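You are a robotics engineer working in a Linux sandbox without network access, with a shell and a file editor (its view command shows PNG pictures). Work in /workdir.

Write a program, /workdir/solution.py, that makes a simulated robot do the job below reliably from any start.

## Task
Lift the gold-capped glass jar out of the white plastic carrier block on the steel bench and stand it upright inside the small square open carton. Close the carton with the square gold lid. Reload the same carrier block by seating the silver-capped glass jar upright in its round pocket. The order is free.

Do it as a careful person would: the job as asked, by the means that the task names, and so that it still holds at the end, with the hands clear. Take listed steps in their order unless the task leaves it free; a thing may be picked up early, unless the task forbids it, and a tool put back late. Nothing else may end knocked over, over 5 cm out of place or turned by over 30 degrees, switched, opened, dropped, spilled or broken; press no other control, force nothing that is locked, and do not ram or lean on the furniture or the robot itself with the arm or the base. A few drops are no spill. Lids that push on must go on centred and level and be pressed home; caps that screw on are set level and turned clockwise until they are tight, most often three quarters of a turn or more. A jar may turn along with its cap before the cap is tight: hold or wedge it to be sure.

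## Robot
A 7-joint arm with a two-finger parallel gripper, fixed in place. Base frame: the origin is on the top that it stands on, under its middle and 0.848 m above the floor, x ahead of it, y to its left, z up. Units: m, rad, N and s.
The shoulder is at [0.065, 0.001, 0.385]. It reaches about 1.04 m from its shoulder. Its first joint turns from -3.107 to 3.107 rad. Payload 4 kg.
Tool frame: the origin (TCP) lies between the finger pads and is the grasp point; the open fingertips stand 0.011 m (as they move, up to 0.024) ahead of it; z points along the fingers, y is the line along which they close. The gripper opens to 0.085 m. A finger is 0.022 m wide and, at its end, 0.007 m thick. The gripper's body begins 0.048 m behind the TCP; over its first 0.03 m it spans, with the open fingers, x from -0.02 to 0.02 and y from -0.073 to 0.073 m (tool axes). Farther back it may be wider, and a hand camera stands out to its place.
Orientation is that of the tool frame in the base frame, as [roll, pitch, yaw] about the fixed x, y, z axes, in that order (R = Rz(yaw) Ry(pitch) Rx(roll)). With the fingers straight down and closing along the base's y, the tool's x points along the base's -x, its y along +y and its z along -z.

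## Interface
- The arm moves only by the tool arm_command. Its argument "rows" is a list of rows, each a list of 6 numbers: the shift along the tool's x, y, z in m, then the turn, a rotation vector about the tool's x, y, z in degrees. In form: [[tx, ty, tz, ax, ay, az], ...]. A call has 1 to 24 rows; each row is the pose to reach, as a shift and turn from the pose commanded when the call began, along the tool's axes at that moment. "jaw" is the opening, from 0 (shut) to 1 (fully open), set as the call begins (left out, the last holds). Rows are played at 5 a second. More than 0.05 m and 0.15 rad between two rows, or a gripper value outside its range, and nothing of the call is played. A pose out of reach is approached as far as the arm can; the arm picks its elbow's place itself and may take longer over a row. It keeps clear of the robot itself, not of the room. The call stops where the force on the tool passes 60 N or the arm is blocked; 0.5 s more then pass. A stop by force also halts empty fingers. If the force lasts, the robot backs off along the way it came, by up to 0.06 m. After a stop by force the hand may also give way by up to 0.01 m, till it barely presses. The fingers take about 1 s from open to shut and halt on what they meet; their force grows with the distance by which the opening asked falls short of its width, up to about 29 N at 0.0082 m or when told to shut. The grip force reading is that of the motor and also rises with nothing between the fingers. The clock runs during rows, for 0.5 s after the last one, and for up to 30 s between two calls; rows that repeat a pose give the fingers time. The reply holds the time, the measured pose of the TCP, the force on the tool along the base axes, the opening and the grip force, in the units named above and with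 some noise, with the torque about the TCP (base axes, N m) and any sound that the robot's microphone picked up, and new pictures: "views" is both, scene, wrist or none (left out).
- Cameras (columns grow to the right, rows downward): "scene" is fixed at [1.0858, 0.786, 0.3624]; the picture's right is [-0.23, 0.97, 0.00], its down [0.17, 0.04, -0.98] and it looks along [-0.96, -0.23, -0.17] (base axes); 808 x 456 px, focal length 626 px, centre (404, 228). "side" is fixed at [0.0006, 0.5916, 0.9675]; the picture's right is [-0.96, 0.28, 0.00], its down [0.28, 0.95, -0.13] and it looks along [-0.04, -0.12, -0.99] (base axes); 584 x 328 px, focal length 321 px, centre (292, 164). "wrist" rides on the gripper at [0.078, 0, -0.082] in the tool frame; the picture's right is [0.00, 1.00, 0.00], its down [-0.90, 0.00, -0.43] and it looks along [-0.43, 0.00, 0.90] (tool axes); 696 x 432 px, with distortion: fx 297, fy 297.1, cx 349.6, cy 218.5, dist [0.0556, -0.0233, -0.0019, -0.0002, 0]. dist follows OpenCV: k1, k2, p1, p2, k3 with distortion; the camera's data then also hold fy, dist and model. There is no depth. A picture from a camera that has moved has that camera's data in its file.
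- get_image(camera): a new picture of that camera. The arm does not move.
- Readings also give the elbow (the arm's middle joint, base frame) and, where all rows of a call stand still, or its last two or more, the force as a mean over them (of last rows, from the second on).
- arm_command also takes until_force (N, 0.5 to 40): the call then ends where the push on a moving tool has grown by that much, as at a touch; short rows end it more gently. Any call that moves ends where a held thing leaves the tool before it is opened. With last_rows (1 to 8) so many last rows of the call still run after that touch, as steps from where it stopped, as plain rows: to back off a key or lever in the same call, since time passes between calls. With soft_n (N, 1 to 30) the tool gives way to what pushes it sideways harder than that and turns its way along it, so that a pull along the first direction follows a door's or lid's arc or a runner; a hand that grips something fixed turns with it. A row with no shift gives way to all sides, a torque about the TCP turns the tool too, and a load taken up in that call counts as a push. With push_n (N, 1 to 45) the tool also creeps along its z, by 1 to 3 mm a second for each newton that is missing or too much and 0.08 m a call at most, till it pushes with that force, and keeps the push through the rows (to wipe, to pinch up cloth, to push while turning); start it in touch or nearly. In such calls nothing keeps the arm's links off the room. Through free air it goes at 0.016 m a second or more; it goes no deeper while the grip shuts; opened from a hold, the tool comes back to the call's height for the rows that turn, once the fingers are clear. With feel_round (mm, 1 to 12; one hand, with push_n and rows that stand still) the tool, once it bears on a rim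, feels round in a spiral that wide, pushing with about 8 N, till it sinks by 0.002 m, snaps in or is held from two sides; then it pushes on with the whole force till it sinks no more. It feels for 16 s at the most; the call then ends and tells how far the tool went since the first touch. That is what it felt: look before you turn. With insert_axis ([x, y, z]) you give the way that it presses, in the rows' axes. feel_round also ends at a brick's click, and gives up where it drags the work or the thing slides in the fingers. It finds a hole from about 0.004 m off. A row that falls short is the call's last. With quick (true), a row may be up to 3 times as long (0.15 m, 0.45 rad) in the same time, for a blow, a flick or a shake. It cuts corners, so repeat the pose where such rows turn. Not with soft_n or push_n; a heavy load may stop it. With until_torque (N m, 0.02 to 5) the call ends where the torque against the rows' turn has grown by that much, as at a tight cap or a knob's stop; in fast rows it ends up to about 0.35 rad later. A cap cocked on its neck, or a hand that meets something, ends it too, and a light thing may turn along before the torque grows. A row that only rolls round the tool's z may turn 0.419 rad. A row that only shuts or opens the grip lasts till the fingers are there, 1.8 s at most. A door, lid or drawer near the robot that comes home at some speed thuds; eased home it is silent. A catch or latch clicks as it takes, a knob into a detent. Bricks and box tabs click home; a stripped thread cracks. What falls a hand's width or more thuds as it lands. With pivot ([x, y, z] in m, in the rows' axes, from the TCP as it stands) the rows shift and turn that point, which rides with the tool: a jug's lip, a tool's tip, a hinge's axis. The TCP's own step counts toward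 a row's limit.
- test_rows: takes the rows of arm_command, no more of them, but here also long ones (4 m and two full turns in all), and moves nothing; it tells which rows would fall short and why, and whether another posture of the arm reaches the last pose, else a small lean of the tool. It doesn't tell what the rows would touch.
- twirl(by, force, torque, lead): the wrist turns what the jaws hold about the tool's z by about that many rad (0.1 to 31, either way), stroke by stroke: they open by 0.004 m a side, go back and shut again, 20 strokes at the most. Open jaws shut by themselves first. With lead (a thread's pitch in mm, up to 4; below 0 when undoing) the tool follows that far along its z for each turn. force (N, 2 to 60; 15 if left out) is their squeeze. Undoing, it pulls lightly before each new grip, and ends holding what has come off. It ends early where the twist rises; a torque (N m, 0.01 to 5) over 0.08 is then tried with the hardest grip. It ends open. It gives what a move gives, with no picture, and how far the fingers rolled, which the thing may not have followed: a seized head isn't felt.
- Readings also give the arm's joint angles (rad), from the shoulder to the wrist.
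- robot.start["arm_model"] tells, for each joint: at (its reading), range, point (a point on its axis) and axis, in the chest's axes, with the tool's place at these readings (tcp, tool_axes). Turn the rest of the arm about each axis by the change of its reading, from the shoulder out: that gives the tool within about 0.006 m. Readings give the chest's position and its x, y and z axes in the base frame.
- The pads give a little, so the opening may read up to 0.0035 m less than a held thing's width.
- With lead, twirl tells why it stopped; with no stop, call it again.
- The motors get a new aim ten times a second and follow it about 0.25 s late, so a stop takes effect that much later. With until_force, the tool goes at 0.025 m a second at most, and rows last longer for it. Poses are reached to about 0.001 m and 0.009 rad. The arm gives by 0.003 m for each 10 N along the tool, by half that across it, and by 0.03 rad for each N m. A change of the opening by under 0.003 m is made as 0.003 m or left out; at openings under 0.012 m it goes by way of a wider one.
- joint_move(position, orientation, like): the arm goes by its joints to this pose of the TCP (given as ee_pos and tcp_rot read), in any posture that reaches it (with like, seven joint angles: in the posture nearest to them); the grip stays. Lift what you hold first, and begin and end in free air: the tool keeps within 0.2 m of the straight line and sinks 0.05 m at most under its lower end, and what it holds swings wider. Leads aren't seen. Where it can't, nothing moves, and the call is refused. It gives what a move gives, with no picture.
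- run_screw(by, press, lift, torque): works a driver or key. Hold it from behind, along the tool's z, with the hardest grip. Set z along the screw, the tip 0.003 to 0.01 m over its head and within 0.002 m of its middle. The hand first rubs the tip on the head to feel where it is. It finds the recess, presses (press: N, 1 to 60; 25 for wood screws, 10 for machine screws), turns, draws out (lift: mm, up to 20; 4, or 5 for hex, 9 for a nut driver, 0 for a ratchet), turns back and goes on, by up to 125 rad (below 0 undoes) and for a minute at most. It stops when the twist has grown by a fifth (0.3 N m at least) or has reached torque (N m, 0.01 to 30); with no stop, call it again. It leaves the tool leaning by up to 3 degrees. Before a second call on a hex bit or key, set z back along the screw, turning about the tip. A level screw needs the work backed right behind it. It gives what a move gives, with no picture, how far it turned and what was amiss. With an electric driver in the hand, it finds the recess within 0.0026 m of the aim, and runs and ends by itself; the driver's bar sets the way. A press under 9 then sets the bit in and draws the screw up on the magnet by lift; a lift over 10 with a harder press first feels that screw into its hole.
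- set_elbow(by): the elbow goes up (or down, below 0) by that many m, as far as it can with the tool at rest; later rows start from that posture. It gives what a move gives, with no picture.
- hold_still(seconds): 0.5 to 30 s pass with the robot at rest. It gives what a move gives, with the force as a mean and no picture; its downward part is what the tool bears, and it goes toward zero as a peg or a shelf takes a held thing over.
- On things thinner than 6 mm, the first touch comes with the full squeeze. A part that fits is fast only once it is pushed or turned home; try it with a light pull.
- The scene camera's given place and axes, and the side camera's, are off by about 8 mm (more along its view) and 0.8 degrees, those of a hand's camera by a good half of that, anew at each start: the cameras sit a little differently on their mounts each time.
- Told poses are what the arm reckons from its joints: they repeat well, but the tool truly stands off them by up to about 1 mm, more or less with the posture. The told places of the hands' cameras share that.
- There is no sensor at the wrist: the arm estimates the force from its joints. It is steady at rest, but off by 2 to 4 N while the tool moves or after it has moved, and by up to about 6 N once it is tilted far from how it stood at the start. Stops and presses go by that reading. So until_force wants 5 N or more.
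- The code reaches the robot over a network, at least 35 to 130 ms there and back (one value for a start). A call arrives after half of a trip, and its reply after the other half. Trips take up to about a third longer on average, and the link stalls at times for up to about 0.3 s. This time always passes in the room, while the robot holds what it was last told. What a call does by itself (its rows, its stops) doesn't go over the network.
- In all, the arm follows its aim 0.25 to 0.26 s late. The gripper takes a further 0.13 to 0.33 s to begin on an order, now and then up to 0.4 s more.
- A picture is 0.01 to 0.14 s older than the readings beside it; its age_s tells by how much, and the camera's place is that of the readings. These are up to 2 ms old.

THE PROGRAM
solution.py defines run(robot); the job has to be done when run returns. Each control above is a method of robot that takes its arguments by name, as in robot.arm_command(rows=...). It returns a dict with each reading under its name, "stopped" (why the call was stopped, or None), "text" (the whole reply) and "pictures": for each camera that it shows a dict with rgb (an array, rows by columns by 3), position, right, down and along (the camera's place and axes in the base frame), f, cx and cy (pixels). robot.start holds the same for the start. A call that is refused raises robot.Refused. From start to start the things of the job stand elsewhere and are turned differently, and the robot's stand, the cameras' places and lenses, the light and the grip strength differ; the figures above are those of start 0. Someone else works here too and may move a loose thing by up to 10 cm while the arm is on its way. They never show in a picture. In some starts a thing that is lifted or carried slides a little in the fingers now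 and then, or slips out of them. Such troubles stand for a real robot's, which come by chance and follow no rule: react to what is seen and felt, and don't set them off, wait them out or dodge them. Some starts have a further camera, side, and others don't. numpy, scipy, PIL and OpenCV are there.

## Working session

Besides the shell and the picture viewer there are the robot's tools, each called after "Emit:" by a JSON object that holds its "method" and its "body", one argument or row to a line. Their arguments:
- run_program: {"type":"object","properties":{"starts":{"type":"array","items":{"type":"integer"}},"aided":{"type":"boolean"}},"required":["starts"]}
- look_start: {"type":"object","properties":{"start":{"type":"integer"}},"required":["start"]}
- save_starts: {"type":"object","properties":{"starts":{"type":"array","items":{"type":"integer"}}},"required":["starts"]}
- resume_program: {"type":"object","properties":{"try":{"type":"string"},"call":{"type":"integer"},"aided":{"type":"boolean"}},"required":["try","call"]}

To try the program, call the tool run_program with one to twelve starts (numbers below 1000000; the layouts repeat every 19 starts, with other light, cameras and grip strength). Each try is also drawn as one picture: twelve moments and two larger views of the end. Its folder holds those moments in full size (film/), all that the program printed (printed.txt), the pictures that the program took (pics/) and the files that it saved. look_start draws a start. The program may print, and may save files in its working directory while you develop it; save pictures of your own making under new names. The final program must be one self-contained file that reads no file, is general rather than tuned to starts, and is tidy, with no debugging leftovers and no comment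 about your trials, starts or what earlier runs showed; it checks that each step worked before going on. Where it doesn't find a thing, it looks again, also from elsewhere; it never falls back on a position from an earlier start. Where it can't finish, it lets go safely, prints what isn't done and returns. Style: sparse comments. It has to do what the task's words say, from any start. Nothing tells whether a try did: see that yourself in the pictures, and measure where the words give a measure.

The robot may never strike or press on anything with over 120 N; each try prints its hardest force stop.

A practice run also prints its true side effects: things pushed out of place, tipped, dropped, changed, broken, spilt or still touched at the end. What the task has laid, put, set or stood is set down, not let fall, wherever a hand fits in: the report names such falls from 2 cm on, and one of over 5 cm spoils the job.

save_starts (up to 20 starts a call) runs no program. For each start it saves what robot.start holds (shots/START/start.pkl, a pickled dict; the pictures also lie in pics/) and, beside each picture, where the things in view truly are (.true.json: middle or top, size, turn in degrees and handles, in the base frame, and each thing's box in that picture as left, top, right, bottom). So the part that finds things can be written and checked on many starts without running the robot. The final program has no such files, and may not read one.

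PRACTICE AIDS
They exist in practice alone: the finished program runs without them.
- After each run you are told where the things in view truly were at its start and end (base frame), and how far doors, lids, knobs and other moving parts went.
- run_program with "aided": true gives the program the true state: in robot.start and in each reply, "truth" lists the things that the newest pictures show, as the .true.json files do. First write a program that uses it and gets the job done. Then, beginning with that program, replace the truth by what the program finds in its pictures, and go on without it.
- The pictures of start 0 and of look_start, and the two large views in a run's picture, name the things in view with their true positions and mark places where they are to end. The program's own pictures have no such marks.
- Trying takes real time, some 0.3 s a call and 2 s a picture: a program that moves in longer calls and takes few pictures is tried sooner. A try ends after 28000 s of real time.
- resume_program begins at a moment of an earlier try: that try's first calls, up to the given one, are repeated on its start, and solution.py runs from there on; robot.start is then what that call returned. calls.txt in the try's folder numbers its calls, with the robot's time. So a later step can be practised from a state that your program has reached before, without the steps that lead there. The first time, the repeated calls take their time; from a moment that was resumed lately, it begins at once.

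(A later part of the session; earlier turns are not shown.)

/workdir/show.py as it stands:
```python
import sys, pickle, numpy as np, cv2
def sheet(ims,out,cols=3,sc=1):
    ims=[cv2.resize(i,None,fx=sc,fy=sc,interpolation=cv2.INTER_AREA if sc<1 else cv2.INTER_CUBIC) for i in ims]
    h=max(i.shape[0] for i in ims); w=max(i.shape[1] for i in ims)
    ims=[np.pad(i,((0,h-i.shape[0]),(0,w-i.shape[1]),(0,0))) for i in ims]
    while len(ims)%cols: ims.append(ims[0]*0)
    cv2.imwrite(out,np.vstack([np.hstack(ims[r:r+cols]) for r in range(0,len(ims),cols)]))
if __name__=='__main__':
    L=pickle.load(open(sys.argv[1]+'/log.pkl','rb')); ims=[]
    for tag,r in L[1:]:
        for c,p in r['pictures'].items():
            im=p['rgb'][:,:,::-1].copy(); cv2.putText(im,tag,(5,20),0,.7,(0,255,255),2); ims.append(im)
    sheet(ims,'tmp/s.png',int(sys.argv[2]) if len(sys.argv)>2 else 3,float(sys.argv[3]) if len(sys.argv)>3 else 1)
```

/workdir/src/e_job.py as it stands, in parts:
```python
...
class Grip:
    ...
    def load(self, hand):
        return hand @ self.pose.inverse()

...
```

```bash
cd /workdir; python3 - <<'E'
import pickle,numpy as np,glob
np.set_printoptions(precision=3,suppress=True,linewidth=200)
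s,c=pickle.load(open('runs/032_start215/calls.pkl','rb'))
print(np.array(s['ee_pos']),np.array(s['joint angles']),s['elbow'],s['chest position'])
for n,k,o in c: print(n,np.array(o['ee_pos']),np.array(o['joint angles']),np.array(o['elbow']),(o['stopped'] or '')[:70])
print(c[0][2]['text'])
for f in sorted(glob.glob('runs/0[12]*/calls.pkl')+glob.glob('runs/03*/calls.pkl')):
    try: s,c=pickle.load(open(f,'rb'))
    except Exception as e: continue
    q=np.array(s['joint angles'])
    if q[0]>1.6 and s['time_s']==0: print(f[5:-10],np.array(s['ee_pos']),q,np.array(s['elbow']),np.array(c[0][2]['ee_pos']),np.array(c[0][2]['joint angles'])[:3],(c[0][2]['stopped'] or '')[:50])
E
```

```text
[-0.063  0.455  0.288] [ 1.721  0.504 -0.169  1.597  0.093  1.051  1.227] [0.0351, 0.201, 0.7543] [0.0, 0.0001, 0.3849]
arm_command [-0.064  0.455  0.3  ] [ 1.646  0.501 -0.283  1.574  0.15   1.087  1.176] [0.05  0.2   0.755] stopped in row 2: the arm was blocked (arm near the robot's body); the
arm_command [-0.063  0.455  0.319] [ 1.641  0.482 -0.293  1.541  0.147  1.141  1.18 ] [0.052 0.194 0.758] stopped in row 2: the arm was blocked (arm near the robot's body); the
arm_command [-0.063  0.455  0.318] [ 1.639  0.483 -0.295  1.541  0.148  1.141  1.178] [0.052 0.194 0.758] stopped in row 2: the arm was blocked (arm near the robot's body); the
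arm_command [-0.063  0.455  0.348] [ 1.59   0.464 -0.37   1.48   0.171  1.23   1.159] [0.062 0.186 0.762] 
arm_command [-0.063  0.455  0.348] [ 1.592  0.466 -0.37   1.48   0.171  1.23   1.159] [0.062 0.187 0.762] stopped in row 1: the arm was blocked (arm near the robot's body); the
arm_command [-0.063  0.454  0.351] [ 1.588  0.461 -0.375  1.475  0.173  1.239  1.159] [0.063 0.185 0.763] stopped in row 2: the arm was blocked (arm near the robot's body); the
arm_command [-0.063  0.454  0.352] [ 1.587  0.461 -0.379  1.475  0.173  1.241  1.157] [0.063 0.185 0.763] stopped in row 1: the arm was blocked (arm near the robot's body); the
arm_command [-0.063  0.455  0.354] [ 1.583  0.459 -0.382  1.47   0.175  1.248  1.157] [0.064 0.184 0.763] stopped in row 2: the arm was blocked (arm near the robot's body); the
arm_command [-0.063  0.455  0.354] [ 1.581  0.459 -0.384  1.47   0.175  1.248  1.155] [0.064 0.185 0.763] stopped in row 1: the arm was blocked (arm near the robot's body); the
arm_command [-0.063  0.454  0.355] [ 1.58   0.459 -0.389  1.468  0.176  1.25   1.155] [0.064 0.184 0.763] stopped in row 1: the arm was blocked (arm near the robot's body); the
arm_command [-0.063  0.454  0.385] [ 1.574  0.44  -0.398  1.401  0.168  1.335  1.164] [0.065 0.177 0.767] 
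time_s: 2.6
ee_pos: [-0.0636, 0.455, 0.3003]
tcp_rot: [-3.142, 0.0, -3.141]
force: [0.0, 0.6, 0.0]
moment: [-0.16, -0.05, -0.09]
width: 0.0852
gripper_force: 0.0
joint angles: [1.646, 0.501, -0.283, 1.574, 0.15, 1.087, 1.176]
elbow: [0.0498, 0.2001, 0.755]
joints allow a turn about the tool's z of: [0.349, -2.618]
chest position: [0.0, 0.0001, 0.3849]
chest axes: [[1.0, 0.0, 0.0], [0.0, 1.0, 0.0], [0.0, 0.0, 1.0]]
stops so far: 1
stopped in row 2: the arm was blocked (arm near the robot's body); the commanded pose is now the measured one
012_start1 [-0.062  0.455  0.369] [ 1.7    0.429 -0.201  1.44   0.087  1.283  1.236] [0.043 0.173 0.768] [-0.062  0.455  0.369] [ 1.7    0.429 -0.201] 
013_start1 [-0.062  0.455  0.369] [ 1.7    0.429 -0.201  1.44   0.087  1.283  1.236] [0.043 0.173 0.768] [-0.062  0.455  0.369] [ 1.7    0.429 -0.201] 
013_start5 [-0.126  0.443  0.325] [ 1.688  0.515 -0.44   1.497  0.23   1.178  0.981] [0.042 0.204 0.753] [-0.126  0.443  0.325] [ 1.688  0.515 -0.44 ] 
014_start5 [-0.126  0.443  0.325] [ 1.688  0.515 -0.44   1.497  0.23   1.178  0.981] [0.042 0.204 0.753] [-0.126  0.443  0.325] [ 1.688  0.515 -0.44 ] 
015_start102 [-0.126  0.441  0.342] [ 1.672  0.503 -0.468  1.461  0.232  1.234  0.976] [0.046 0.2   0.755] [-0.126  0.441  0.342] [ 1.672  0.503 -0.468] 
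015_start107 [-0.08   0.453  0.347] [ 1.63   0.469 -0.368  1.475  0.175  1.229  1.124] [0.055 0.189 0.761] [-0.08   0.453  0.347] [ 1.63   0.469 -0.368] 
015_start109 [-0.112  0.447  0.334] [ 1.693  0.496 -0.379  1.48   0.188  1.203  1.047] [0.042 0.197 0.756] [-0.112  0.447  0.334] [ 1.674  0.499 -0.408] 
015_start110 [-0.238  0.345  0.356] [ 2.627  0.412  0.506  1.545 -0.204  1.239  1.052] [-0.086  0.09   0.769] [-0.238  0.345  0.356] [2.627 0.412 0.506] 
015_start111 [-0.286  0.36   0.329] [ 1.801  0.714 -0.993  1.405  0.599  1.34   0.328] [0.006 0.266 0.706] [-0.286  0.36   0.329] [ 1.801  0.714 -0.993] 
022_start110 [-0.238  0.345  0.356] [ 2.627  0.412  0.506  1.545 -0.204  1.239  1.052] [-0.086  0.09   0.769] [0.052 0.003 0.588] [ 2.566 -0.998  0.031] 
023_start121 [-0.184  0.422  0.289] [ 1.738  0.599 -0.576  1.531  0.349  1.115  0.754] [0.027 0.232 0.734] [-0.184  0.422  0.288] [ 1.738  0.599 -0.576] 
023_start125 [-0.154  0.433  0.38 ] [ 1.677  0.501 -0.574  1.367  0.271  1.351  0.894] [0.045 0.199 0.756] [-0.154  0.433  0.38 ] [ 1.677  0.501 -0.574] 
024_start1 [-0.062  0.455  0.369] [ 1.7    0.429 -0.201  1.44   0.087  1.283  1.236] [0.043 0.173 0.768] [-0.062  0.455  0.369] [ 1.7    0.429 -0.201] 
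024_start15 [-0.23   0.298  0.379] [ 2.3    0.284 -0.052  1.611  0.016  1.244  0.787] [-0.015  0.092  0.789] [-0.23   0.298  0.379] [ 2.3    0.284 -0.052] 
027_start1 [-0.062  0.455  0.369] [ 1.7    0.429 -0.201  1.44   0.087  1.283  1.236] [0.043 0.173 0.768] [-0.063  0.455  0.47 ] [ 1.48   0.443 -0.606] 
028_start1 [-0.062  0.455  0.369] [ 1.7    0.429 -0.201  1.44   0.087  1.283  1.236] [0.043 0.173 0.768] [-0.062  0.455  0.47 ] [ 1.477  0.445 -0.613] 
029_start192 [-0.264  0.377  0.328] [ 1.74   0.707 -0.99   1.415  0.593  1.333  0.386] [0.023 0.267 0.708] [-0.263  0.377  0.47 ] [ 1.78   0.641 -1.098] 
029_start193 [-0.027  0.441  0.376] [ 1.71   0.363 -0.072  1.51   0.026  1.267  1.354] [0.044 0.148 0.778] [-0.027  0.44   0.47 ] [ 1.403  0.375 -0.564] 
029_start196 [-0.193  0.417  0.283] [ 1.731  0.621 -0.63   1.534  0.393  1.115  0.695] [0.028 0.24  0.729] [-0.193  0.416  0.47 ] [ 1.611  0.599 -1.045] 
030_start196 [-0.193  0.417  0.283] [ 1.731  0.621 -0.63   1.534  0.393  1.115  0.695] [0.028 0.24  0.729] [-0.193  0.417  0.283] [ 1.731  0.621 -0.63 ] 
031_start102 [-0.126  0.441  0.342] [ 1.672  0.503 -0.468  1.461  0.232  1.234  0.976] [0.046 0.2   0.755] [-0.126  0.441  0.47 ] [ 1.527  0.511 -0.819] 
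031_start196 [-0.193  0.417  0.283] [ 1.731  0.621 -0.63   1.534  0.393  1.115  0.695] [0.028 0.24  0.729] [-0.193  0.417  0.471] [ 1.611  0.6   -1.049] 
032_start209 [-0.282  0.363  0.284] [ 1.847  0.71  -0.838  1.487  0.548  1.189  0.372] [-0.007  0.262  0.707] [-0.282  0.364  0.47 ] [ 1.813  0.677 -1.176] 
032_start215 [-0.063  0.455  0.288] [ 1.721  0.504 -0.169  1.597  0.093  1.051  1.227] [0.035 0.201 0.754] [-0.064  0.455  0.3  ] [ 1.646  0.501 -0.283] stopped in row 2: the arm was blocked (arm near th
```

View /workdir/runs/032_start215/film.png

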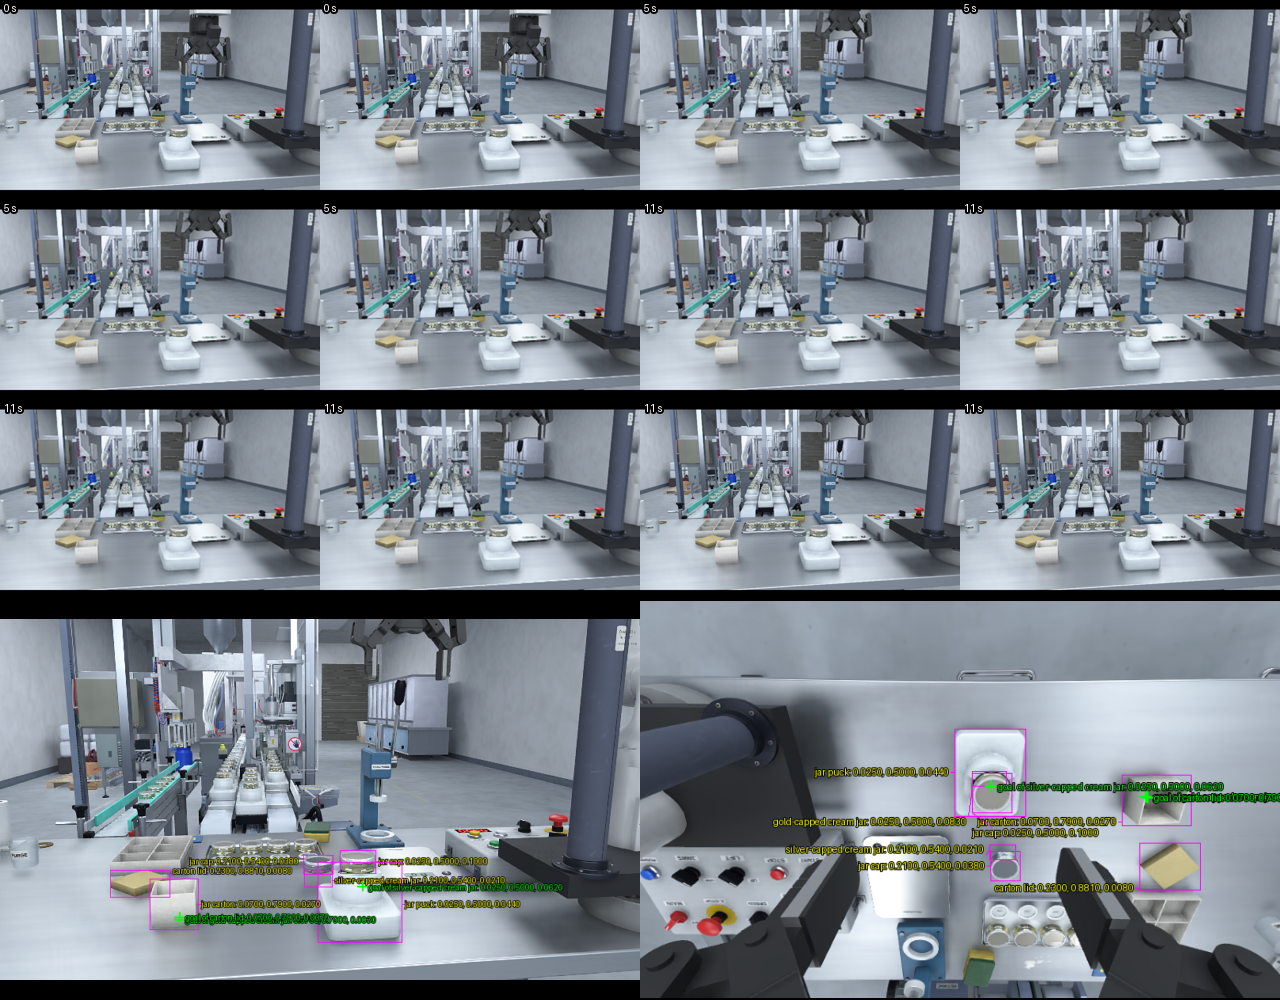

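```bash
cd /workdir; grep -E "DROP|SETBACK|examine|right|rest|there|drag|STOP|confirm" runs/032_start209/log.txt | cut -c1-190 | head -90
```

```text
 68 DROP gold-capped jar 0 [0.0198 0.5036 0.089 ] 0.1 14
 74 SETBACK own drop
117 examine gold-capped jar [0.0197 0.5059 0.1545] 0.79 True [0.0242 0.502  0.1093] 5.0
149 confirm gold-capped jar True 0.0035
163 DROP silver-capped jar 1 [0.1722 0.5282 0.0636] 0.075 66
173 SETBACK own drop
221 examine silver-capped jar [0.1759 0.5192 0.1202] 0.4 True [0.1079 0.5108 0.062 ] 68.0
245 examine silver-capped jar [0.1679 0.5992 0.03  ] 0.54 False [0.1658 0.607  0.0295] 86.0
269 examine silver-capped jar [-0.0041  0.4912  0.03  ] 0.72 True [0.0269 0.5005 0.0594] 171.0
270 drag [0.0078 0.0595 0.    ]
316 examine silver-capped jar [-0.0093  0.492   0.03  ] 0.72 True [0.0276 0.5008 0.0594] 169.0
317 drag [0.0078 0.0595 0.    ]
363 examine silver-capped jar [-0.0085  0.4923  0.03  ] 0.72 True [0.0279 0.5004 0.0595] 169.0
364 drag [0.0078 0.0595 0.    ]
410 examine silver-capped jar [-0.0082  0.4919  0.03  ] 0.71 True [0.0274 0.501  0.0594] 170.0
411 drag [0.0078 0.0595 0.    ]
457 examine silver-capped jar [-0.0088  0.4925  0.03  ] 0.72 True [0.0272 0.5008 0.0594] 170.0
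458 drag [0.0078 0.0595 0.    ]
504 examine silver-capped jar [-0.009   0.4923  0.03  ] 0.72 True [0.0274 0.5006 0.0594] 169.0
505 drag [0.0078 0.0595 0.    ]
551 examine silver-capped jar [-0.0088  0.4921  0.03  ] 0.72 True [0.0277 0.5007 0.0594] 170.0
552 drag [0.0078 0.0595 0.    ]
598 examine silver-capped jar [-0.0085  0.4922  0.03  ] 0.71 True [0.0274 0.5006 0.0594] 170.0
599 drag [0.0078 0.0595 0.    ]
645 examine silver-capped jar [-0.0087  0.4921  0.03  ] 0.72 True [0.0274 0.5008 0.0594] 170.0
646 drag [0.0078 0.0595 0.    ]
692 examine silver-capped jar [-0.0088  0.4923  0.03  ] 0.72 True [0.0277 0.5004 0.0594] 169.0
693 drag [0.0078 0.0595 0.    ]
739 examine silver-capped jar [-0.0085  0.4919  0.03  ] 0.72 True [0.0275 0.5006 0.0594] 170.0
740 drag [0.0078 0.0595 0.    ]
786 examine silver-capped jar [-0.0087  0.4921  0.03  ] 0.72 True [0.0274 0.5006 0.0594] 170.0
787 drag [0.0078 0.0595 0.    ]
833 examine silver-capped jar [-0.0088  0.492   0.03  ] 0.72 True [0.0277 0.5011 0.0595] 169.0
834 drag [0.0078 0.0595 0.    ]
880 examine silver-capped jar [-0.0085  0.4926  0.03  ] 0.72 True [0.0275 0.5006 0.0594] 169.0
881 drag [0.0078 0.0595 0.    ]
927 examine silver-capped jar [-0.0086  0.4921  0.03  ] 0.71 True [0.0276 0.5007 0.0595] 169.0
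928 drag [0.0078 0.0595 0.    ]
974 examine silver-capped jar [-0.0086  0.4922  0.03  ] 0.72 True [0.0277 0.5009 0.0595] 169.0
992 DROP lid 2 [0.014  0.7689 0.054 ] 0.069 0
997 SETBACK own drop
1042 examine lid [0.0409 0.8169 0.03  ] 0.89 True [0.0105 0.8142 0.0391] 47.0
1083 examine silver-capped jar [-0.0003  0.4889  0.03  ] 0.7 True [0.0287 0.5025 0.0602] 166.0
1084 right lid 5.39 [0.0113 0.8074 0.0355] [-0.0545  0.4592 -0.8867] [0.9929 0.1186 0.0004] [-0.0019  0.     -0.0075] 0.07700000000000001
1090   there 0.77
1097 rest 3.79 [0.2068 0.5165 0.0385] 90.0
1103   STOP stopped in row 7: the force on the tool changed by as much as was asked; the commanded pose now lies on the ro [0.2049 0.5102 0.0436] [-0.4, 0.0, 3.8] 
1149 examine lid [0.2308 0.5045 0.03  ] 0.9 False [0.2101 0.5231 0.0386] 90.0
1150 right lid 3.36 [0.208  0.5154 0.0406] [ 0.0117 -0.0035 -0.9999] [ 0.965  -0.2618  0.0122] [-0.002  0.    -0.008] 0.07700000000000001
1154   there 0.74
1161   STOP stopped in row 3: the held thing left the tool; the commanded pose is now the measured one [0.2088 0.5155 0.0706] [1.6, 1.9, 0.5] 
1161 SETBACK it slipped out of the fingers
1204 examine lid [0.2349 0.5072 0.03  ] 0.9 False [0.2115 0.5227 0.0386] 90.0
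1246 examine silver-capped jar [-0.0033  0.4865  0.03  ] 0.71 True [0.0251 0.5052 0.0599] 169.0
1247 right lid 3.36 [0.2095 0.515  0.0406] [ 0.0098  0.0004 -1.    ] [ 0.9659 -0.2587  0.0093] [-0.002  0.    -0.008] 0.07700000000000001
1251   there 0.71
1258   STOP stopped in row 3: the held thing left the tool; the commanded pose is now the measured one [0.2097 0.515  0.0667] [1.1, 0.3, 0.2] 
1258 SETBACK it slipped out of the fingers
1307 examine lid [0.2358 0.5067 0.03  ] 0.89 False [0.2132 0.5226 0.04  ] 90.0
1348 examine silver-capped jar [0.0011 0.4852 0.03  ] 0.71 True [0.0286 0.5023 0.0597] 166.0
1349 right lid 3.36 [0.2111 0.5149 0.042 ] [ 0.002   0.0076 -1.    ] [ 0.966  -0.2585  0.    ] [-0.002  0.    -0.008] 0.07700000000000001
1353   there 0.6
1360   STOP stopped in row 3: the held thing left the tool; the commanded pose is now the measured one [0.2114 0.5152 0.0717] [1.5, 0.2, -0.5] 
1360 SETBACK it slipped out of the fingers
1409 examine lid [0.2375 0.5029 0.03  ] 0.89 False [0.2136 0.5219 0.0393] 90.0
1450 examine silver-capped jar [-0.0034  0.4903  0.03  ] 0.72 True [0.0268 0.5011 0.0592] 172.0
1451 right lid 3.36 [0.2116 0.5141 0.0413] [ 0.0046  0.0016 -1.    ] [ 0.9665 -0.2565  0.0041] [-0.002  0.    -0.008] 0.07700000000000001
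1455   there 0.69
1458   STOP stopped in row 1: the held thing left the tool; the commanded pose is now the measured one [0.2113 0.5143 0.0415] [-0.2, 0.5, -0.4] 
1458 SETBACK it slipped out of the fingers
1506 examine lid [0.2376 0.5059 0.03  ] 0.9 False [0.2137 0.5222 0.0395] 90.0
1547 examine silver-capped jar [-0.0012  0.4891  0.03  ] 0.69 True [0.0228 0.506  0.0721] 160.0
1572 examine silver-capped jar [0.1668 0.5971 0.03  ] 0.55 False [0.1664 0.607  0.0298] 86.0
1600 examine silver-capped jar [0.2388 0.5051 0.03  ] 0.48 False [0.3126 0.5618 0.0519] 73.0
1623 examine silver-capped jar [0.0228 0.7331 0.03  ] 0.63 True [0.0142 0.7472 0.0509] 158.0
1624 right lid 7.36 [0.2116 0.5145 0.0414] [ 0.006  0.005 -1.   ] [ 0.9668 -0.2556  0.0045] [-0.002  0.    -0.008] 0.07700000000000001
1627   there 0.72
1634   STOP stopped in row 3: the held thing left the tool; the commanded pose is now the measured one [0.2111 0.5145 0.0692] [-0.4, -0.7, 0.9] 
1634 SETBACK it slipped out of the fingers
1679 examine lid [0.2412 0.5062 0.03  ] 0.9 False [0.2184 0.5231 0.0383] 90.0
1721 examine silver-capped jar [-0.0012  0.486   0.03  ] 0.73 True [0.0275 0.5017 0.0594] 170.0
1722 right lid 7.37 [0.2159 0.5155 0.0403] [ 0.0128 -0.0043 -0.9999] [ 0.951  -0.3088  0.0135] [-0.002  0.    -0.008] 0.07700000000000001
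1726   there 0.73
1733 rest 3.36 [0.1768 0.6965 0.0385] 90.0
1740   STOP stopped in row 7: the held thing left the tool; the commanded pose is now the measured one [0.1755 0.6908 0.045 ] [-0.1, 0.0, 3.5] 
1740 SETBACK it slipped out of the fingers
1784 examine lid [0.1775 0.6985 0.043 ] 0.9 False [0.1778 0.6963 0.0385] 90.0
1825 examine silver-capped jar [-0.0005  0.4897  0.03  ] 0.72 True [0.0266 0.5064 0.0607] 162.0
1826 right lid 3.44 [0.1757 0.6886 0.0405] [ 0.0123 -0.0036 -0.9999] [ 0.966  -0.2582  0.0128] [-0.002  0.    -0.008] 0.07700000000000001
1833   there 0.7
```

```bash
cd /workdir; grep -E "DROP|SETBACK|examine|right|rest|there|drag|STOP|confirm" runs/032_start211/log.txt | cut -c1-170 | head -60; echo; grep -E "DROP|SETBACK|examine|right|rest|there|drag|STOP|confirm" runs/032_start220/log.txt | cut -c1-170 | head -70
```

```text
 71 DROP gold-capped jar 2 [0.0834 0.781  0.054 ] 0.064 9
 78 SETBACK own drop
122 examine gold-capped jar [0.0956 0.7996 0.03  ] 0.84 True [0.0776 0.7837 0.0536] 5.0
127 confirm gold-capped jar True 0.003
141 DROP silver-capped jar 2 [0.0148 0.5066 0.089 ] 0.107 8
142   STOP stopped in row 3: the held thing left the tool; the commanded pose is now the measured one [0.2107 0.5402 0.1237] [-0.1, 0.1, -0.4] 
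142 SETBACK it slipped out of the fingers
190 examine silver-capped jar [0.2108 0.5396 0.1192] 0.68 False [0.1416 0.607  0.0298] 88.0
191 right silver-capped jar 3.17 [0.1567 0.5927 0.0359] [ 0.325  -0.3394 -0.8827] [ 0.6952  0.7186 -0.0203] [-0.0068  0.     -0.0205] 0.056
198   there 0.52
202 rest 0.6 [0.2242 0.5565 0.049 ] 0.0
203   STOP stopped in row 5: the held thing left the tool; the commanded pose is now the measured one [0.1566 0.5925 0.1489] [-0.2, 0.1, 1.2] 
203 SETBACK it slipped out of the fingers
253 examine silver-capped jar [0.1257 0.6749 0.03  ] 0.61 False [0.122  0.6857 0.0299] 89.0
254 right silver-capped jar 3.44 [0.1302 0.6624 0.0373] [ 0.0669  0.0494 -0.9965] [0.9324 0.3526 0.0801] [-0.0079  0.     -0.0245] 0.056
258   there 0.42
262 rest 3.23 [0.0142 0.6465 0.028 ] 90.0
268   STOP stopped in row 7: the force on the tool changed by as much as was asked; the commanded pose now lies on the ro [0.0144 0.6224 0.0379] [0.4, -1.4, 0.7] 
319 examine silver-capped jar [0.0142 0.6345 0.03  ] 0.54 False [0.0132 0.6448 0.0292] 90.0
347 examine silver-capped jar [0.0262 0.4825 0.03  ] 0.71 True [0.0227 0.5044 0.067 ] 163.0
348 drag [0.0078 0.0595 0.    ]
399 examine silver-capped jar [0.0106 0.6319 0.03  ] 0.55 False [0.013  0.6458 0.0276] 89.0
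422 examine silver-capped jar [-0.0094  0.4999  0.03  ] 0.74 True [0.0289 0.4982 0.0596] 167.0
423 drag [0.0078 0.0595 0.    ]
469 examine silver-capped jar [-0.0072  0.4977  0.03  ] 0.71 True [0.0273 0.5046 0.0602] 162.0
470 drag [0.0078 0.0595 0.    ]
521 examine silver-capped jar [0.0112 0.6321 0.03  ] 0.55 False [0.0127 0.645  0.0286] 90.0
544 examine silver-capped jar [-0.0088  0.5001  0.03  ] 0.74 True [0.029  0.4982 0.0597] 167.0
545 drag [0.0078 0.0595 0.    ]
591 examine silver-capped jar [-0.0071  0.4977  0.03  ] 0.74 True [0.0286 0.4982 0.0596] 168.0
592 drag [0.0078 0.0595 0.    ]
638 examine silver-capped jar [-0.0075  0.4977  0.03  ] 0.74 True [0.0282 0.4981 0.0595] 168.0
639 drag [0.0078 0.0595 0.    ]
685 examine silver-capped jar [-0.0079  0.4975  0.03  ] 0.74 True [0.0291 0.4984 0.0595] 168.0
686 drag [0.0078 0.0595 0.    ]
732 examine silver-capped jar [-0.0071  0.4978  0.03  ] 0.74 True [0.0282 0.498  0.0594] 169.0
733 drag [0.0078 0.0595 0.    ]
779 examine silver-capped jar [-0.008   0.4975  0.03  ] 0.74 True [0.0289 0.4984 0.0596] 168.0
780 drag [0.0078 0.0595 0.    ]
826 examine silver-capped jar [-0.0073  0.4979  0.03  ] 0.73 True [0.0275 0.4981 0.0594] 170.0
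827 drag [0.0078 0.0595 0.    ]
873 examine silver-capped jar [-0.0047  0.4976  0.03  ] 0.71 True [0.0252 0.502  0.0607] 173.0
874 drag [0.0078 0.0595 0.    ]
925 examine silver-capped jar [0.013  0.6335 0.03  ] 0.55 False [0.0127 0.645  0.0289] 90.0
948 examine silver-capped jar [-0.007   0.4975  0.03  ] 0.75 True [0.0283 0.4981 0.0595] 168.0
949 drag [0.0078 0.0595 0.    ]
995 examine silver-capped jar [-0.0079  0.4976  0.03  ] 0.72 True [0.0276 0.5039 0.0599] 164.0
996 drag [0.0078 0.0595 0.    ]
1047 examine silver-capped jar [0.0115 0.6314 0.03  ] 0.54 False [0.0125 0.645  0.0292] 90.0
1070 examine silver-capped jar [-0.0085  0.4994  0.03  ] 0.75 True [0.0288 0.4979 0.0596] 167.0
1094 DROP lid 2 [0.0613 0.7469 0.054 ] 0.078 8
1102 SETBACK own drop
1146 examine lid [0.0978 0.8    0.03  ] 0.28 True [0.0856 0.7423 0.0358] 109.0
1175 examine lid [0.0298 0.64   0.03  ] 0.83 False [0.0653 0.6794 0.0009] 178.0
1222 examine silver-capped jar [0.0248 0.4819 0.03  ] 0.7 True [0.0207 0.5059 0.0651] 149.0
1223 right lid 7.66 [0.0728 0.6779 0.0168] [-0.6804  0.1626 -0.7146] [ 0.2602  0.9652 -0.0281] [ 0.0078  0.     -0.0158] 0.07700000000000001
1232   there 0.82
1239 rest 4.38 [0.1942 0.5565 0.0385] 90.0
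1297 examine lid [0.2022 0.5845 0.03  ] 0.9 False [0.1961 0.555  0.0395] 90.0
1298 right lid 4.47 [0.1892 0.5589 0.0415] [-0.0008  0.0018 -1.    ] [0.4892 0.8722 0.0012] [ 0.002  0.    -0.008] 0.07700000000000001

 67 DROP gold-capped jar 1 [0.0833 0.6173 0.0736] 0.067 70
 75 SETBACK own drop
123 examine gold-capped jar [0.0693 0.6252 0.03  ] 0.77 False [0.0692 0.6268 0.0488] 1.0
151 confirm gold-capped jar True 0.0031
164 DROP silver-capped jar 1 [0.1729 0.5261 0.0634] 0.061 49
174 SETBACK own drop
221 examine silver-capped jar [0.1675 0.5209 0.1138] 0.66 False [0.229  0.587  0.0014] 174.0
222 right silver-capped jar 4.4 [0.2295 0.5812 0.0301] [ 0.2363  0.8048 -0.5444] [ 0.9396 -0.3321 -0.0832] [ 0.0068  0.     -0.0284] 0.056
230   there 0.53
234 rest 3.78 [0.2096 0.5111 0.028 ] 90.0
291 examine silver-capped jar [0.2096 0.5111 0.028 ] 0.63 False [0.2063 0.5096 0.0284] 87.0
292 right silver-capped jar 2.63 [0.2006 0.5265 0.0315] [-0.2332  0.8077 -0.5415] [0.9496 0.3092 0.0522] [ 0.0039  0.     -0.0177] 0.056
299   there 0.58
303 rest 1.65 [0.1796 0.5711 0.049 ] 0.0
361 examine silver-capped jar [0.1796 0.5711 0.049 ] 0.79 False [0.1776 0.5716 0.048 ] 2.0
394 confirm silver-capped jar True -0.0005
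413 DROP lid 1 [0.1801 0.7407 0.04  ] 0.076 73
423 SETBACK own drop
471 examine lid [0.1533 0.6861 0.03  ] 0.88 True [0.1689 0.7184 0.0004] 179.0
472 right lid 6.69 [0.1671 0.7109 0.0162] [ 0.1733  0.678  -0.7144] [ 0.9646 -0.2632 -0.0159] [ 0.0078  0.     -0.0158] 0.07700000000000001
478   there 0.78
485 rest 4.22 [0.2096 0.5111 0.0385] 90.0
544 examine lid [0.1896 0.4951 0.03  ] 0.9 False [0.1992 0.521  0.0392] 90.0
545 right lid 2.45 [0.1993 0.5208 0.047 ] [ 0.5032 -0.4943 -0.7088] [0.7046 0.7096 0.0053] [-0.0078  0.     -0.0002] 0.07700000000000001
552   there 0.72
559 rest 0.46 [0.2096 0.6311 0.016 ] 0.0
570   STOP stopped in row 7: the force on the tool changed by as much as was asked; the commanded pose now lies on the ro [0.2078 0.6249 0.0177] [4.7, -0.9, 0.7] 
618 examine lid [0.1856 0.6151 0.03  ] 0.91 False [ 0.2096  0.6336 -0.0006] 179.0
619 right lid 6.24 [0.2041 0.6352 0.0168] [ 0.4902 -0.137  -0.8608] [ 0.2667  0.9638 -0.0015] [-0.0055  0.     -0.0175] 0.07700000000000001
625   there 0.73
632 rest 3.8 [0.2096 0.5111 0.0385] 90.0
692 examine lid [0.1936 0.4951 0.03  ] 0.9 False [0.2085 0.5127 0.0394] 90.0
693 right lid 3.41 [0.2106 0.505  0.0414] [-0.0016  0.0034 -1.    ] [ 0.9648  0.2629 -0.0007] [-0.002  0.    -0.008] 0.07700000000000001
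697   there 0.78
704 rest 3.18 [0.2096 0.6011 0.0385] 90.0
710   STOP stopped in row 7: the force on the tool changed by as much as was asked; the commanded pose now lies on the ro [0.208  0.5942 0.0454] [-0.6, -0.9, 1.0] 
712   STOP stopped in row 2: the force on the tool changed by as much as was asked; the commanded pose now lies on the ro [0.2077 0.5938 0.0451] [0.4, 0.9, 0.0] 
714   STOP stopped in row 2: the force on the tool changed by as much as was asked; the commanded pose now lies on the ro [0.2079 0.5938 0.0455] [0.5, 1.1, -0.7] 
716   STOP stopped in row 2: the force on the tool changed by as much as was asked; the commanded pose now lies on the ro [0.2077 0.5937 0.0451] [0.5, 0.7, 0.0] 
718   STOP stopped in row 2: the force on the tool changed by as much as was asked; the commanded pose now lies on the ro [0.2082 0.5938 0.0454] [0.8, 0.5, -0.2] 
766 examine lid [0.2056 0.5971 0.03  ] 0.91 False [0.2093 0.6014 0.0381] 90.0
767 right lid 3.18 [0.2072 0.5937 0.0401] [ 0.0058  0.0006 -1.    ] [ 0.9639 -0.2661  0.0055] [-0.002  0.    -0.008] 0.07700000000000001
771   there 0.69
774   STOP stopped in row 1: the held thing left the tool; the commanded pose is now the measured one [0.2074 0.5938 0.0402] [0.9, -1.1, -0.4] 
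774 SETBACK it slipped out of the fingers
775   STOP stopped in row 1: the held thing left the tool; the commanded pose is now the measured one [0.2068 0.5933 0.0696] [0.3, -0.6, -0.7] 
775 SETBACK it slipped out of the fingers
820 examine lid [0.2013 0.5974 0.03  ] 0.91 False [0.2087 0.602  0.0382] 90.0
821 right lid 7.18 [0.2066 0.5943 0.0401] [-0.0008  0.0061 -1.    ] [ 0.9653 -0.2611 -0.0023] [-0.002  0.    -0.008] 0.07700000000000001
825   there 0.72
829   STOP stopped in row 1: the held thing left the tool; the commanded pose is now the measured one [0.2069 0.5951 0.0424] [-0.1, -1.3, -0.2] 
829 SETBACK it slipped out of the fingers
830   STOP stopped in row 1: the held thing left the tool; the commanded pose is now the measured one [0.2074 0.5949 0.072 ] [0.4, 0.5, -0.7] 
830 SETBACK it slipped out of the fingers
874 examine lid [0.2727 0.59   0.03  ] 0.14 False [0.2077 0.5446 0.0391] 89.0
901 examine lid [0.1367 0.55   0.03  ] 0.18 True [0.0825 0.5117 0.0659] 113.0
926 examine lid [0.2487 0.69   0.03  ] 0.18 False [0.2538 0.6176 0.0405] 88.0
953 examine lid [0.1607 0.718  0.03  ] 0.21 True [0.1003 0.7621 0.049 ] 161.0
978 examine lid [0.2047 0.47   0.03  ] 0.16 False [0.2494 0.4276 0.0387] 81.0
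1004 examine lid [0.2087 0.602  0.0382] 0.19 False [0.2201 0.5329 0.0475] 88.0
1048 examine lid [0.1287 0.574  0.03  ] 0.17 True [0.1348 0.563  0.0642] 48.0
1073 examine lid [0.2487 0.71   0.03  ] 0.17 False [0.2599 0.6446 0.0426] 99.0
1097 examine lid [0.2127 0.47   0.03  ] 0.16 False [0.227  0.4785 0.0223] 11.0
1119 examine lid [0.1647 0.738  0.03  ] 0.21 True [0.1148 0.7398 0.0513] 119.0
1145 examine lid [-0.0193  0.606   0.03  ] 0.2 True [-0.0381  0.5395  0.0759] 103.0
1172 examine lid [0.2087 0.602  0.0382] 0.18 True [0.1473 0.5347 0.056 ] 30.0
```

```bash
cd /workdir; cat dev/pic.py; sed -n '/^1150 /,/^1162 /p' runs/032_start209/log.txt | cut -c1-150; sed -n '/^767 /,/^775 /p' runs/032_start220/log.txt | cut -c1-150; grep locate runs/032_start220/log.txt | head -12 | cut -c1-200; ls runs/032_start220/pics | wc -l
```

```text
# pic.py RUN cols scale idx...   (idx as in log.txt; 'all' = every picture)
import sys,pickle,cv2; sys.path.insert(0,'/workdir')
from show import sheet
st,C=pickle.load(open(f'/workdir/runs/{sys.argv[1]}/calls.pkl','rb')); ims=[]
idx=range(1,len(C)+1) if sys.argv[4]=='all' else [j for a in sys.argv[4:] for j in (range(int(a.split('-')[0]),min(len(C),int(a.split('-')[-1]))+1))]
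for i in idx:
    for c,p in (C[i-1][2].get('pictures') or {}).items():
        im=p['rgb'][:,:,::-1].copy(); cv2.putText(im,str(i),(5,28),0,1,(0,255,255),2); ims.append(im)
sheet(ims,'/workdir/tmp/s.png',int(sys.argv[2]),float(sys.argv[3]))
1150   jaw 0.085 0.0852 0.1
1150 right lid 3.36 [0.208  0.5154 0.0406] [ 0.0117 -0.0035 -0.9999] [ 0.965  -0.2618  0.0122] [-0.002  0.    -0.008] 0.07700000000000001
1150 travel False [0.   0.01] 0.0
1152   follow 2 [0.2066 0.5155 0.1153] [1.3  0.87 0.   1.52 0.01 0.75 0.  ] 0.02 2232.2
1153   play [0.2072 0.5156 0.1056] [ 0.4835  0.0627 -0.0089] [1.5, 0.7, 0.3] 0.0852 0.1 
1154   there 0.74
1156   play [0.208  0.5154 0.0406] [-0.4777  0.092  -0.5137] [0.3, 0.5, 1.8] 0.0852 0.0 
1157   jaw 0.08050000000000002 0.082 4.4
1158   jaw 0.07610000000000001 0.0796 10.1
1160   squeeze [10.1, 10.3, 9.9]
1161   STOP stopped in row 3: the held thing left the tool; the commanded pose is now the measured one [0.2088 0.5155 0.0706] [1.6, 1.9, 0.5] 
1161 SETBACK it slipped out of the fingers
1162   jaw 0.085 0.0852 0.0
767   jaw 0.085 0.0853 0.2
767 right lid 3.18 [0.2072 0.5937 0.0401] [ 0.0058  0.0006 -1.    ] [ 0.9639 -0.2661  0.0055] [-0.002  0.    -0.008] 0.07700000000000001
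767 travel False [0.   0.01] 0.0
769   follow 2 [0.2066 0.5937 0.1147] [ 1.32  1.01 -0.01  1.18  0.02  0.94 -0.04] 0.02 1374.3
770   play [0.2068 0.5937 0.1051] [0.5019 0.2229 0.526 ] [1.1, -1.7, -0.5] 0.0853 0.0 
771   there 0.69
773   play [0.2072 0.5937 0.0401] [-0.3775 -0.7189  0.3248] [-0.3, -0.9, 0.3] 0.0853 0.0 
774   STOP stopped in row 1: the held thing left the tool; the commanded pose is now the measured one [0.2074 0.5938 0.0402] [0.9, -1.1, -0.4] 
774 SETBACK it slipped out of the fingers
775   STOP stopped in row 1: the held thing left the tool; the commanded pose is now the measured one [0.2068 0.5933 0.0696] [0.3, -0.6, -0.7] 
123   locate [(0.77, 0.6, [0.069, 0.627, 0.049], 1), (0.77, 1.1, [0.07, 0.626, 0.026], 175), (0.77, 1.2, [0.07, 0.626, 0.026], 176)]
221   locate [(0.66, 0.7, [0.229, 0.587, 0.001], 174), (0.4, 1.6, [0.231, 0.582, 0.048], 1), (-0.29, 2.3, [0.23, 0.587, 0.025], 0)]
291   locate [(0.63, 1.6, [0.206, 0.51, 0.028], 87), (0.57, 3.6, [0.2, 0.529, 0.028], 92), (0.57, 3.7, [0.2, 0.529, 0.028], 92)]
361   locate [(0.79, 0.7, [0.178, 0.572, 0.048], 2), (0.78, 1.2, [0.177, 0.57, 0.023], 175), (0.77, 1.9, [0.178, 0.571, 0.026], 178)]
471   locate [(0.88, 4.4, [0.169, 0.718, 0.016], 1), (0.88, 1.0, [0.169, 0.718, 0.0], 179), (0.88, 4.4, [0.169, 0.718, 0.016], 1)]
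544   locate [(0.9, 1.8, [0.211, 0.51, 0.039], 90), (0.9, 1.5, [0.199, 0.521, 0.039], 90), (0.9, 1.7, [0.21, 0.51, 0.039], 90)]
618   locate [(0.91, 4.4, [0.21, 0.634, 0.015], 0), (0.91, 1.0, [0.21, 0.634, -0.001], 179), (0.91, 4.4, [0.209, 0.634, 0.015], 1)]
692   locate [(0.9, 1.0, [0.208, 0.513, 0.039], 90), (0.9, 2.8, [0.213, 0.497, 0.039], 90), (0.9, 1.0, [0.209, 0.513, 0.039], 90)]
766   locate [(0.91, 3.2, [0.205, 0.586, 0.038], 90), (0.91, 1.0, [0.209, 0.601, 0.038], 90), (0.91, 1.0, [0.209, 0.601, 0.038], 90)]
820   locate [(0.91, 1.0, [0.209, 0.602, 0.038], 90), (0.91, 3.0, [0.204, 0.586, 0.038], 90), (0.91, 1.0, [0.209, 0.602, 0.038], 90)]
874   locate [(0.14, 0.5, [0.222, 0.551, 0.039], 91), (0.14, 0.4, [0.208, 0.545, 0.039], 89), (0.14, 0.5, [0.222, 0.552, 0.039], 91)]
901   locate [(0.17, 1.0, [0.082, 0.512, 0.065], 113), (0.17, 1.1, [0.093, 0.522, 0.072], 67), (0.18, 1.0, [0.082, 0.512, 0.066], 113)]
296
```

```bash
cd /workdir; python3 dev/pic.py 032_start220 3 0.6 450-471 520-544 598-618
```

```text
(no output)
```

View /workdir/tmp/s.png

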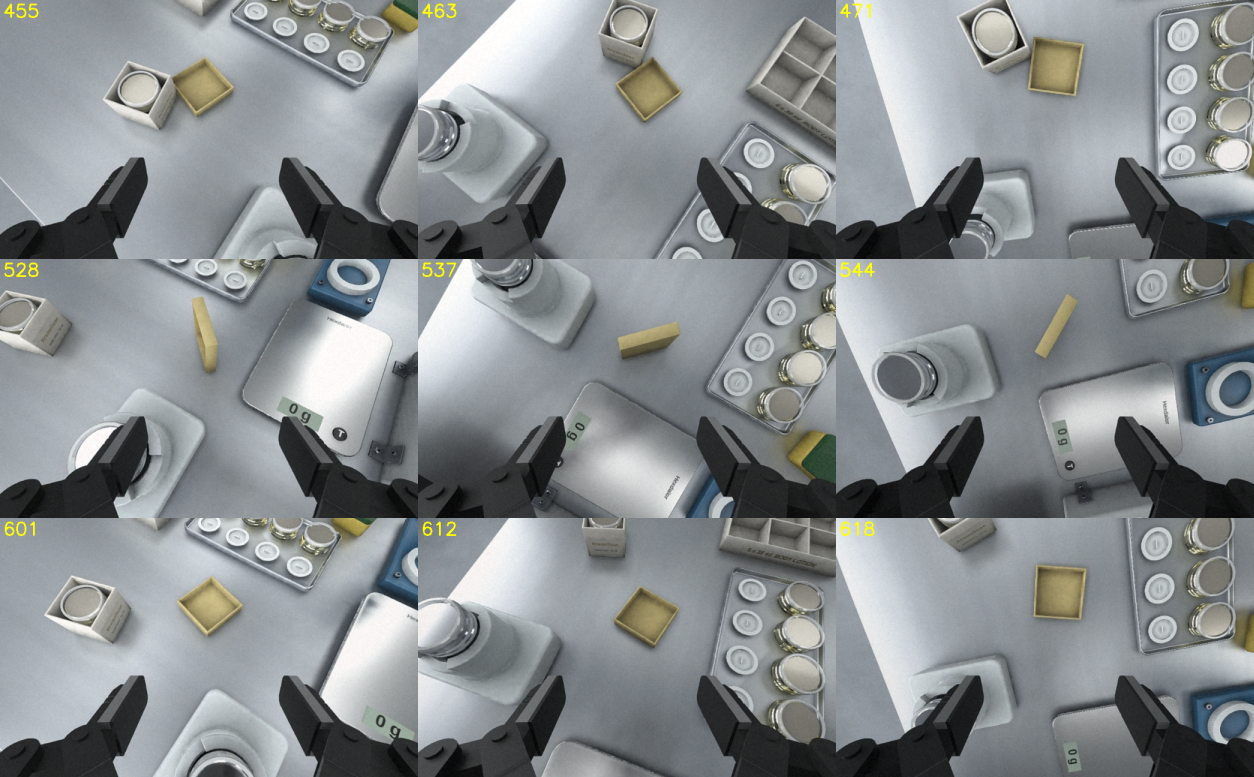

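```bash
cd /workdir; cat dev/sub.py; cat dev/t16.py | head -30; python3 - <<'E'
import pickle
s,c=pickle.load(open('/workdir/runs/032_start209/calls.pkl','rb'))
for t in c[244][2]['truth']: print(t)
E
grep mount runs/032_start209/log.txt | cut -c1-400
```

```text
A,B,C,D,E=['/workdir/src/'+f for f in ('a_base.py','b_see.py','c_arm.py','d_bench.py','e_job.py')]
def sub(f,a,b,n=1):
    s=open(f).read(); assert s.count(a)==n,(a,s.count(a)); open(f,'w').write(s.replace(a,b))
from t7 import mk,L
from dv import *
S=pickle.load(open('/workdir/tmp/fallen.pkl','rb'))
def job(lay):
    return mk(L[lay] if lay in L else L[str(lay)])
def sync(j,T):
    for t in T:
        if t['name']=='jar carton': j.put(j.carton,standing(at(t['centre'],BOX_H),rad(t['yaw'])))
        if t['name']=='jar puck': j.put(j.carrier,standing(at(t['centre'],COLLAR_H),rad(t['yaw'])+np.pi/2))
def run(j,thing,views,spot):
    thing.found=False; t0=time.time(); n=len(thing.solid.scatter(spot,j.walls()).p)
    s,p=thing.solid.locate(views,spot,j.walls()); return s,p,n,time.time()-t0
if __name__=='__main__':
  rng=np.random.default_rng(1)
  for k,s in enumerate(S):
    j=job(int(s['run'])%19); sync(j,[t for r in s['wide']+s['close'] for t in r['truth']])
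    thing={'g':j.gold,'s':j.silver,'c':j.lid}[s['name'][0]]
    j.gold.found=j.silver.found=False
    views=[mkview(r,s['mount']) for r in s['close']]
    true=s['body'] if thing is j.lid else s['cap']
    if true is None or len(views)<2: continue
    c=np.array(true['centre']); sc,p,n,dt=run(j,thing,views,c+.04*unit(rng.uniform(0,7)))
    mid=p.points(thing.solid.middle[None])[0]
    print(k,s['run'],s['name'][:6],'n',n,'score %.2f'%sc,'err %.1f'%(np.linalg.norm(mid-c)*1e3),'lean %.0f/%s'%(np.degrees(p.lean),true.get('tilt',0)),'z %.3f'%c[2],'%.0fs'%dt,flush=True)
{'name': 'gold-capped cream jar', 'centre': [0.016, 0.745, 0.024], 'size': [0.054, 0.054, 0.041], 'yaw': -77.0, 'tilt': 0, 'foot_top_z': [0.004, 0.045]}
{'name': 'gift box', 'top': [0.016, 0.744, 0.003], 'size': [0.062, 0.062], 'yaw': -5.0}
{'name': 'carton lid', 'centre': [0.164, 0.729, 0.008], 'size': [0.077, 0.077, 0.016], 'yaw': -97.0, 'tilt': 0, 'foot_top_z': [0.0, 0.016]}
{'name': 'jar carton', 'centre': [0.016, 0.744, 0.027], 'size': [0.068, 0.068, 0.054], 'yaw': -5.0, 'tilt': 0, 'foot_top_z': [0.0, 0.054]}
{'name': 'silver-capped cream jar', 'centre': [0.175, 0.578, 0.027], 'size': [0.054, 0.054, 0.041], 'yaw': 15.0, 'tilt': 87, 'foot_top_z': [-0.011, 0.065]}
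{'name': 'puck', 'top': [0.025, 0.5, 0.062], 'size': [0.057, 0.057], 'yaw': -90.0}
{'name': 'jar cap', 'centre': [0.17, 0.594, 0.028], 'size': [0.056, 0.056, 0.021], 'yaw': 15.0, 'tilt': 87, 'foot_top_z': [-0.012, 0.067]}
{'name': 'jar puck', 'centre': [0.025, 0.5, 0.044], 'size': [0.111, 0.147, 0.089], 'yaw': -90.0, 'tilt': 0, 'foot_top_z': [0.0, 0.089]}
{'name': 'inner plug', 'centre': [0.364, 0.543, 0.007], 'size': [0.044, 0.044, 0.006], 'yaw': -90.0, 'tilt': 0, 'foot_top_z': [0.004, 0.01]}
{'name': 'inner plug', 'centre': [0.364, 0.607, 0.007], 'size': [0.044, 0.044, 0.006], 'yaw': -90.0, 'tilt': 0, 'foot_top_z': [0.004, 0.01]}
{'name': 'check scale', 'centre': [0.265, 0.345, 0.009], 'size': [0.17, 0.22, 0.018], 'yaw': -90.0, 'tilt': 0, 'foot_top_z': [0.0, 0.018]}
{'name': 'jar cap', 'centre': [0.016, 0.745, 0.042], 'size': [0.056, 0.056, 0.021], 'yaw': -77.0, 'tilt': 0, 'foot_top_z': [0.031, 0.052]}
{'name': 'check scale tare button', 'centre': [0.179, 0.29, 0.019], 'handles': [[0.179, 0.29, 0.021]], 'moves': 'slides', 'axis': [0.0, 0.0, -1.0], 'now': -0.0, 'shut_open': [0.0, 0.002]}
{'name': 'inner plug', 'centre': [0.364, 0.672, 0.007], 'size': [0.044, 0.044, 0.006], 'yaw': -90.0, 'tilt': 0, 'foot_top_z': [0.004, 0.01]}
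{'name': 'closure tray', 'centre': [0.4, 0.64, 0.006], 'size': [0.27, 0.15, 0.012], 'yaw': -90.0, 'tilt': 0, 'foot_top_z': [0.0, 0.012]}
{'name': 'jar cap', 'centre': [0.435, 0.543, 0.015], 'size': [0.056, 0.056, 0.021], 'yaw': -90.0, 'tilt': 0, 'foot_top_z': [0.004, 0.025]}
 54 mount [-16.8972   5.4485  -1.1715  -0.9924   4.0909  -5.0534] [('lid', array([0.1629, 0.7352, 0.016 ]), 83.0), ('carton', array([0.0133, 0.7482, 0.054 ]), 85.0), ('carrier block', array([0.024 , 0.5031, 0.089 ]), -0.0), ('gold-capped jar', array([0.   , 0.   , 0.111]), 0.0), ('silver-capped jar', array([0.2098, 0.5428, 0.049 ]), 0.0)]
```

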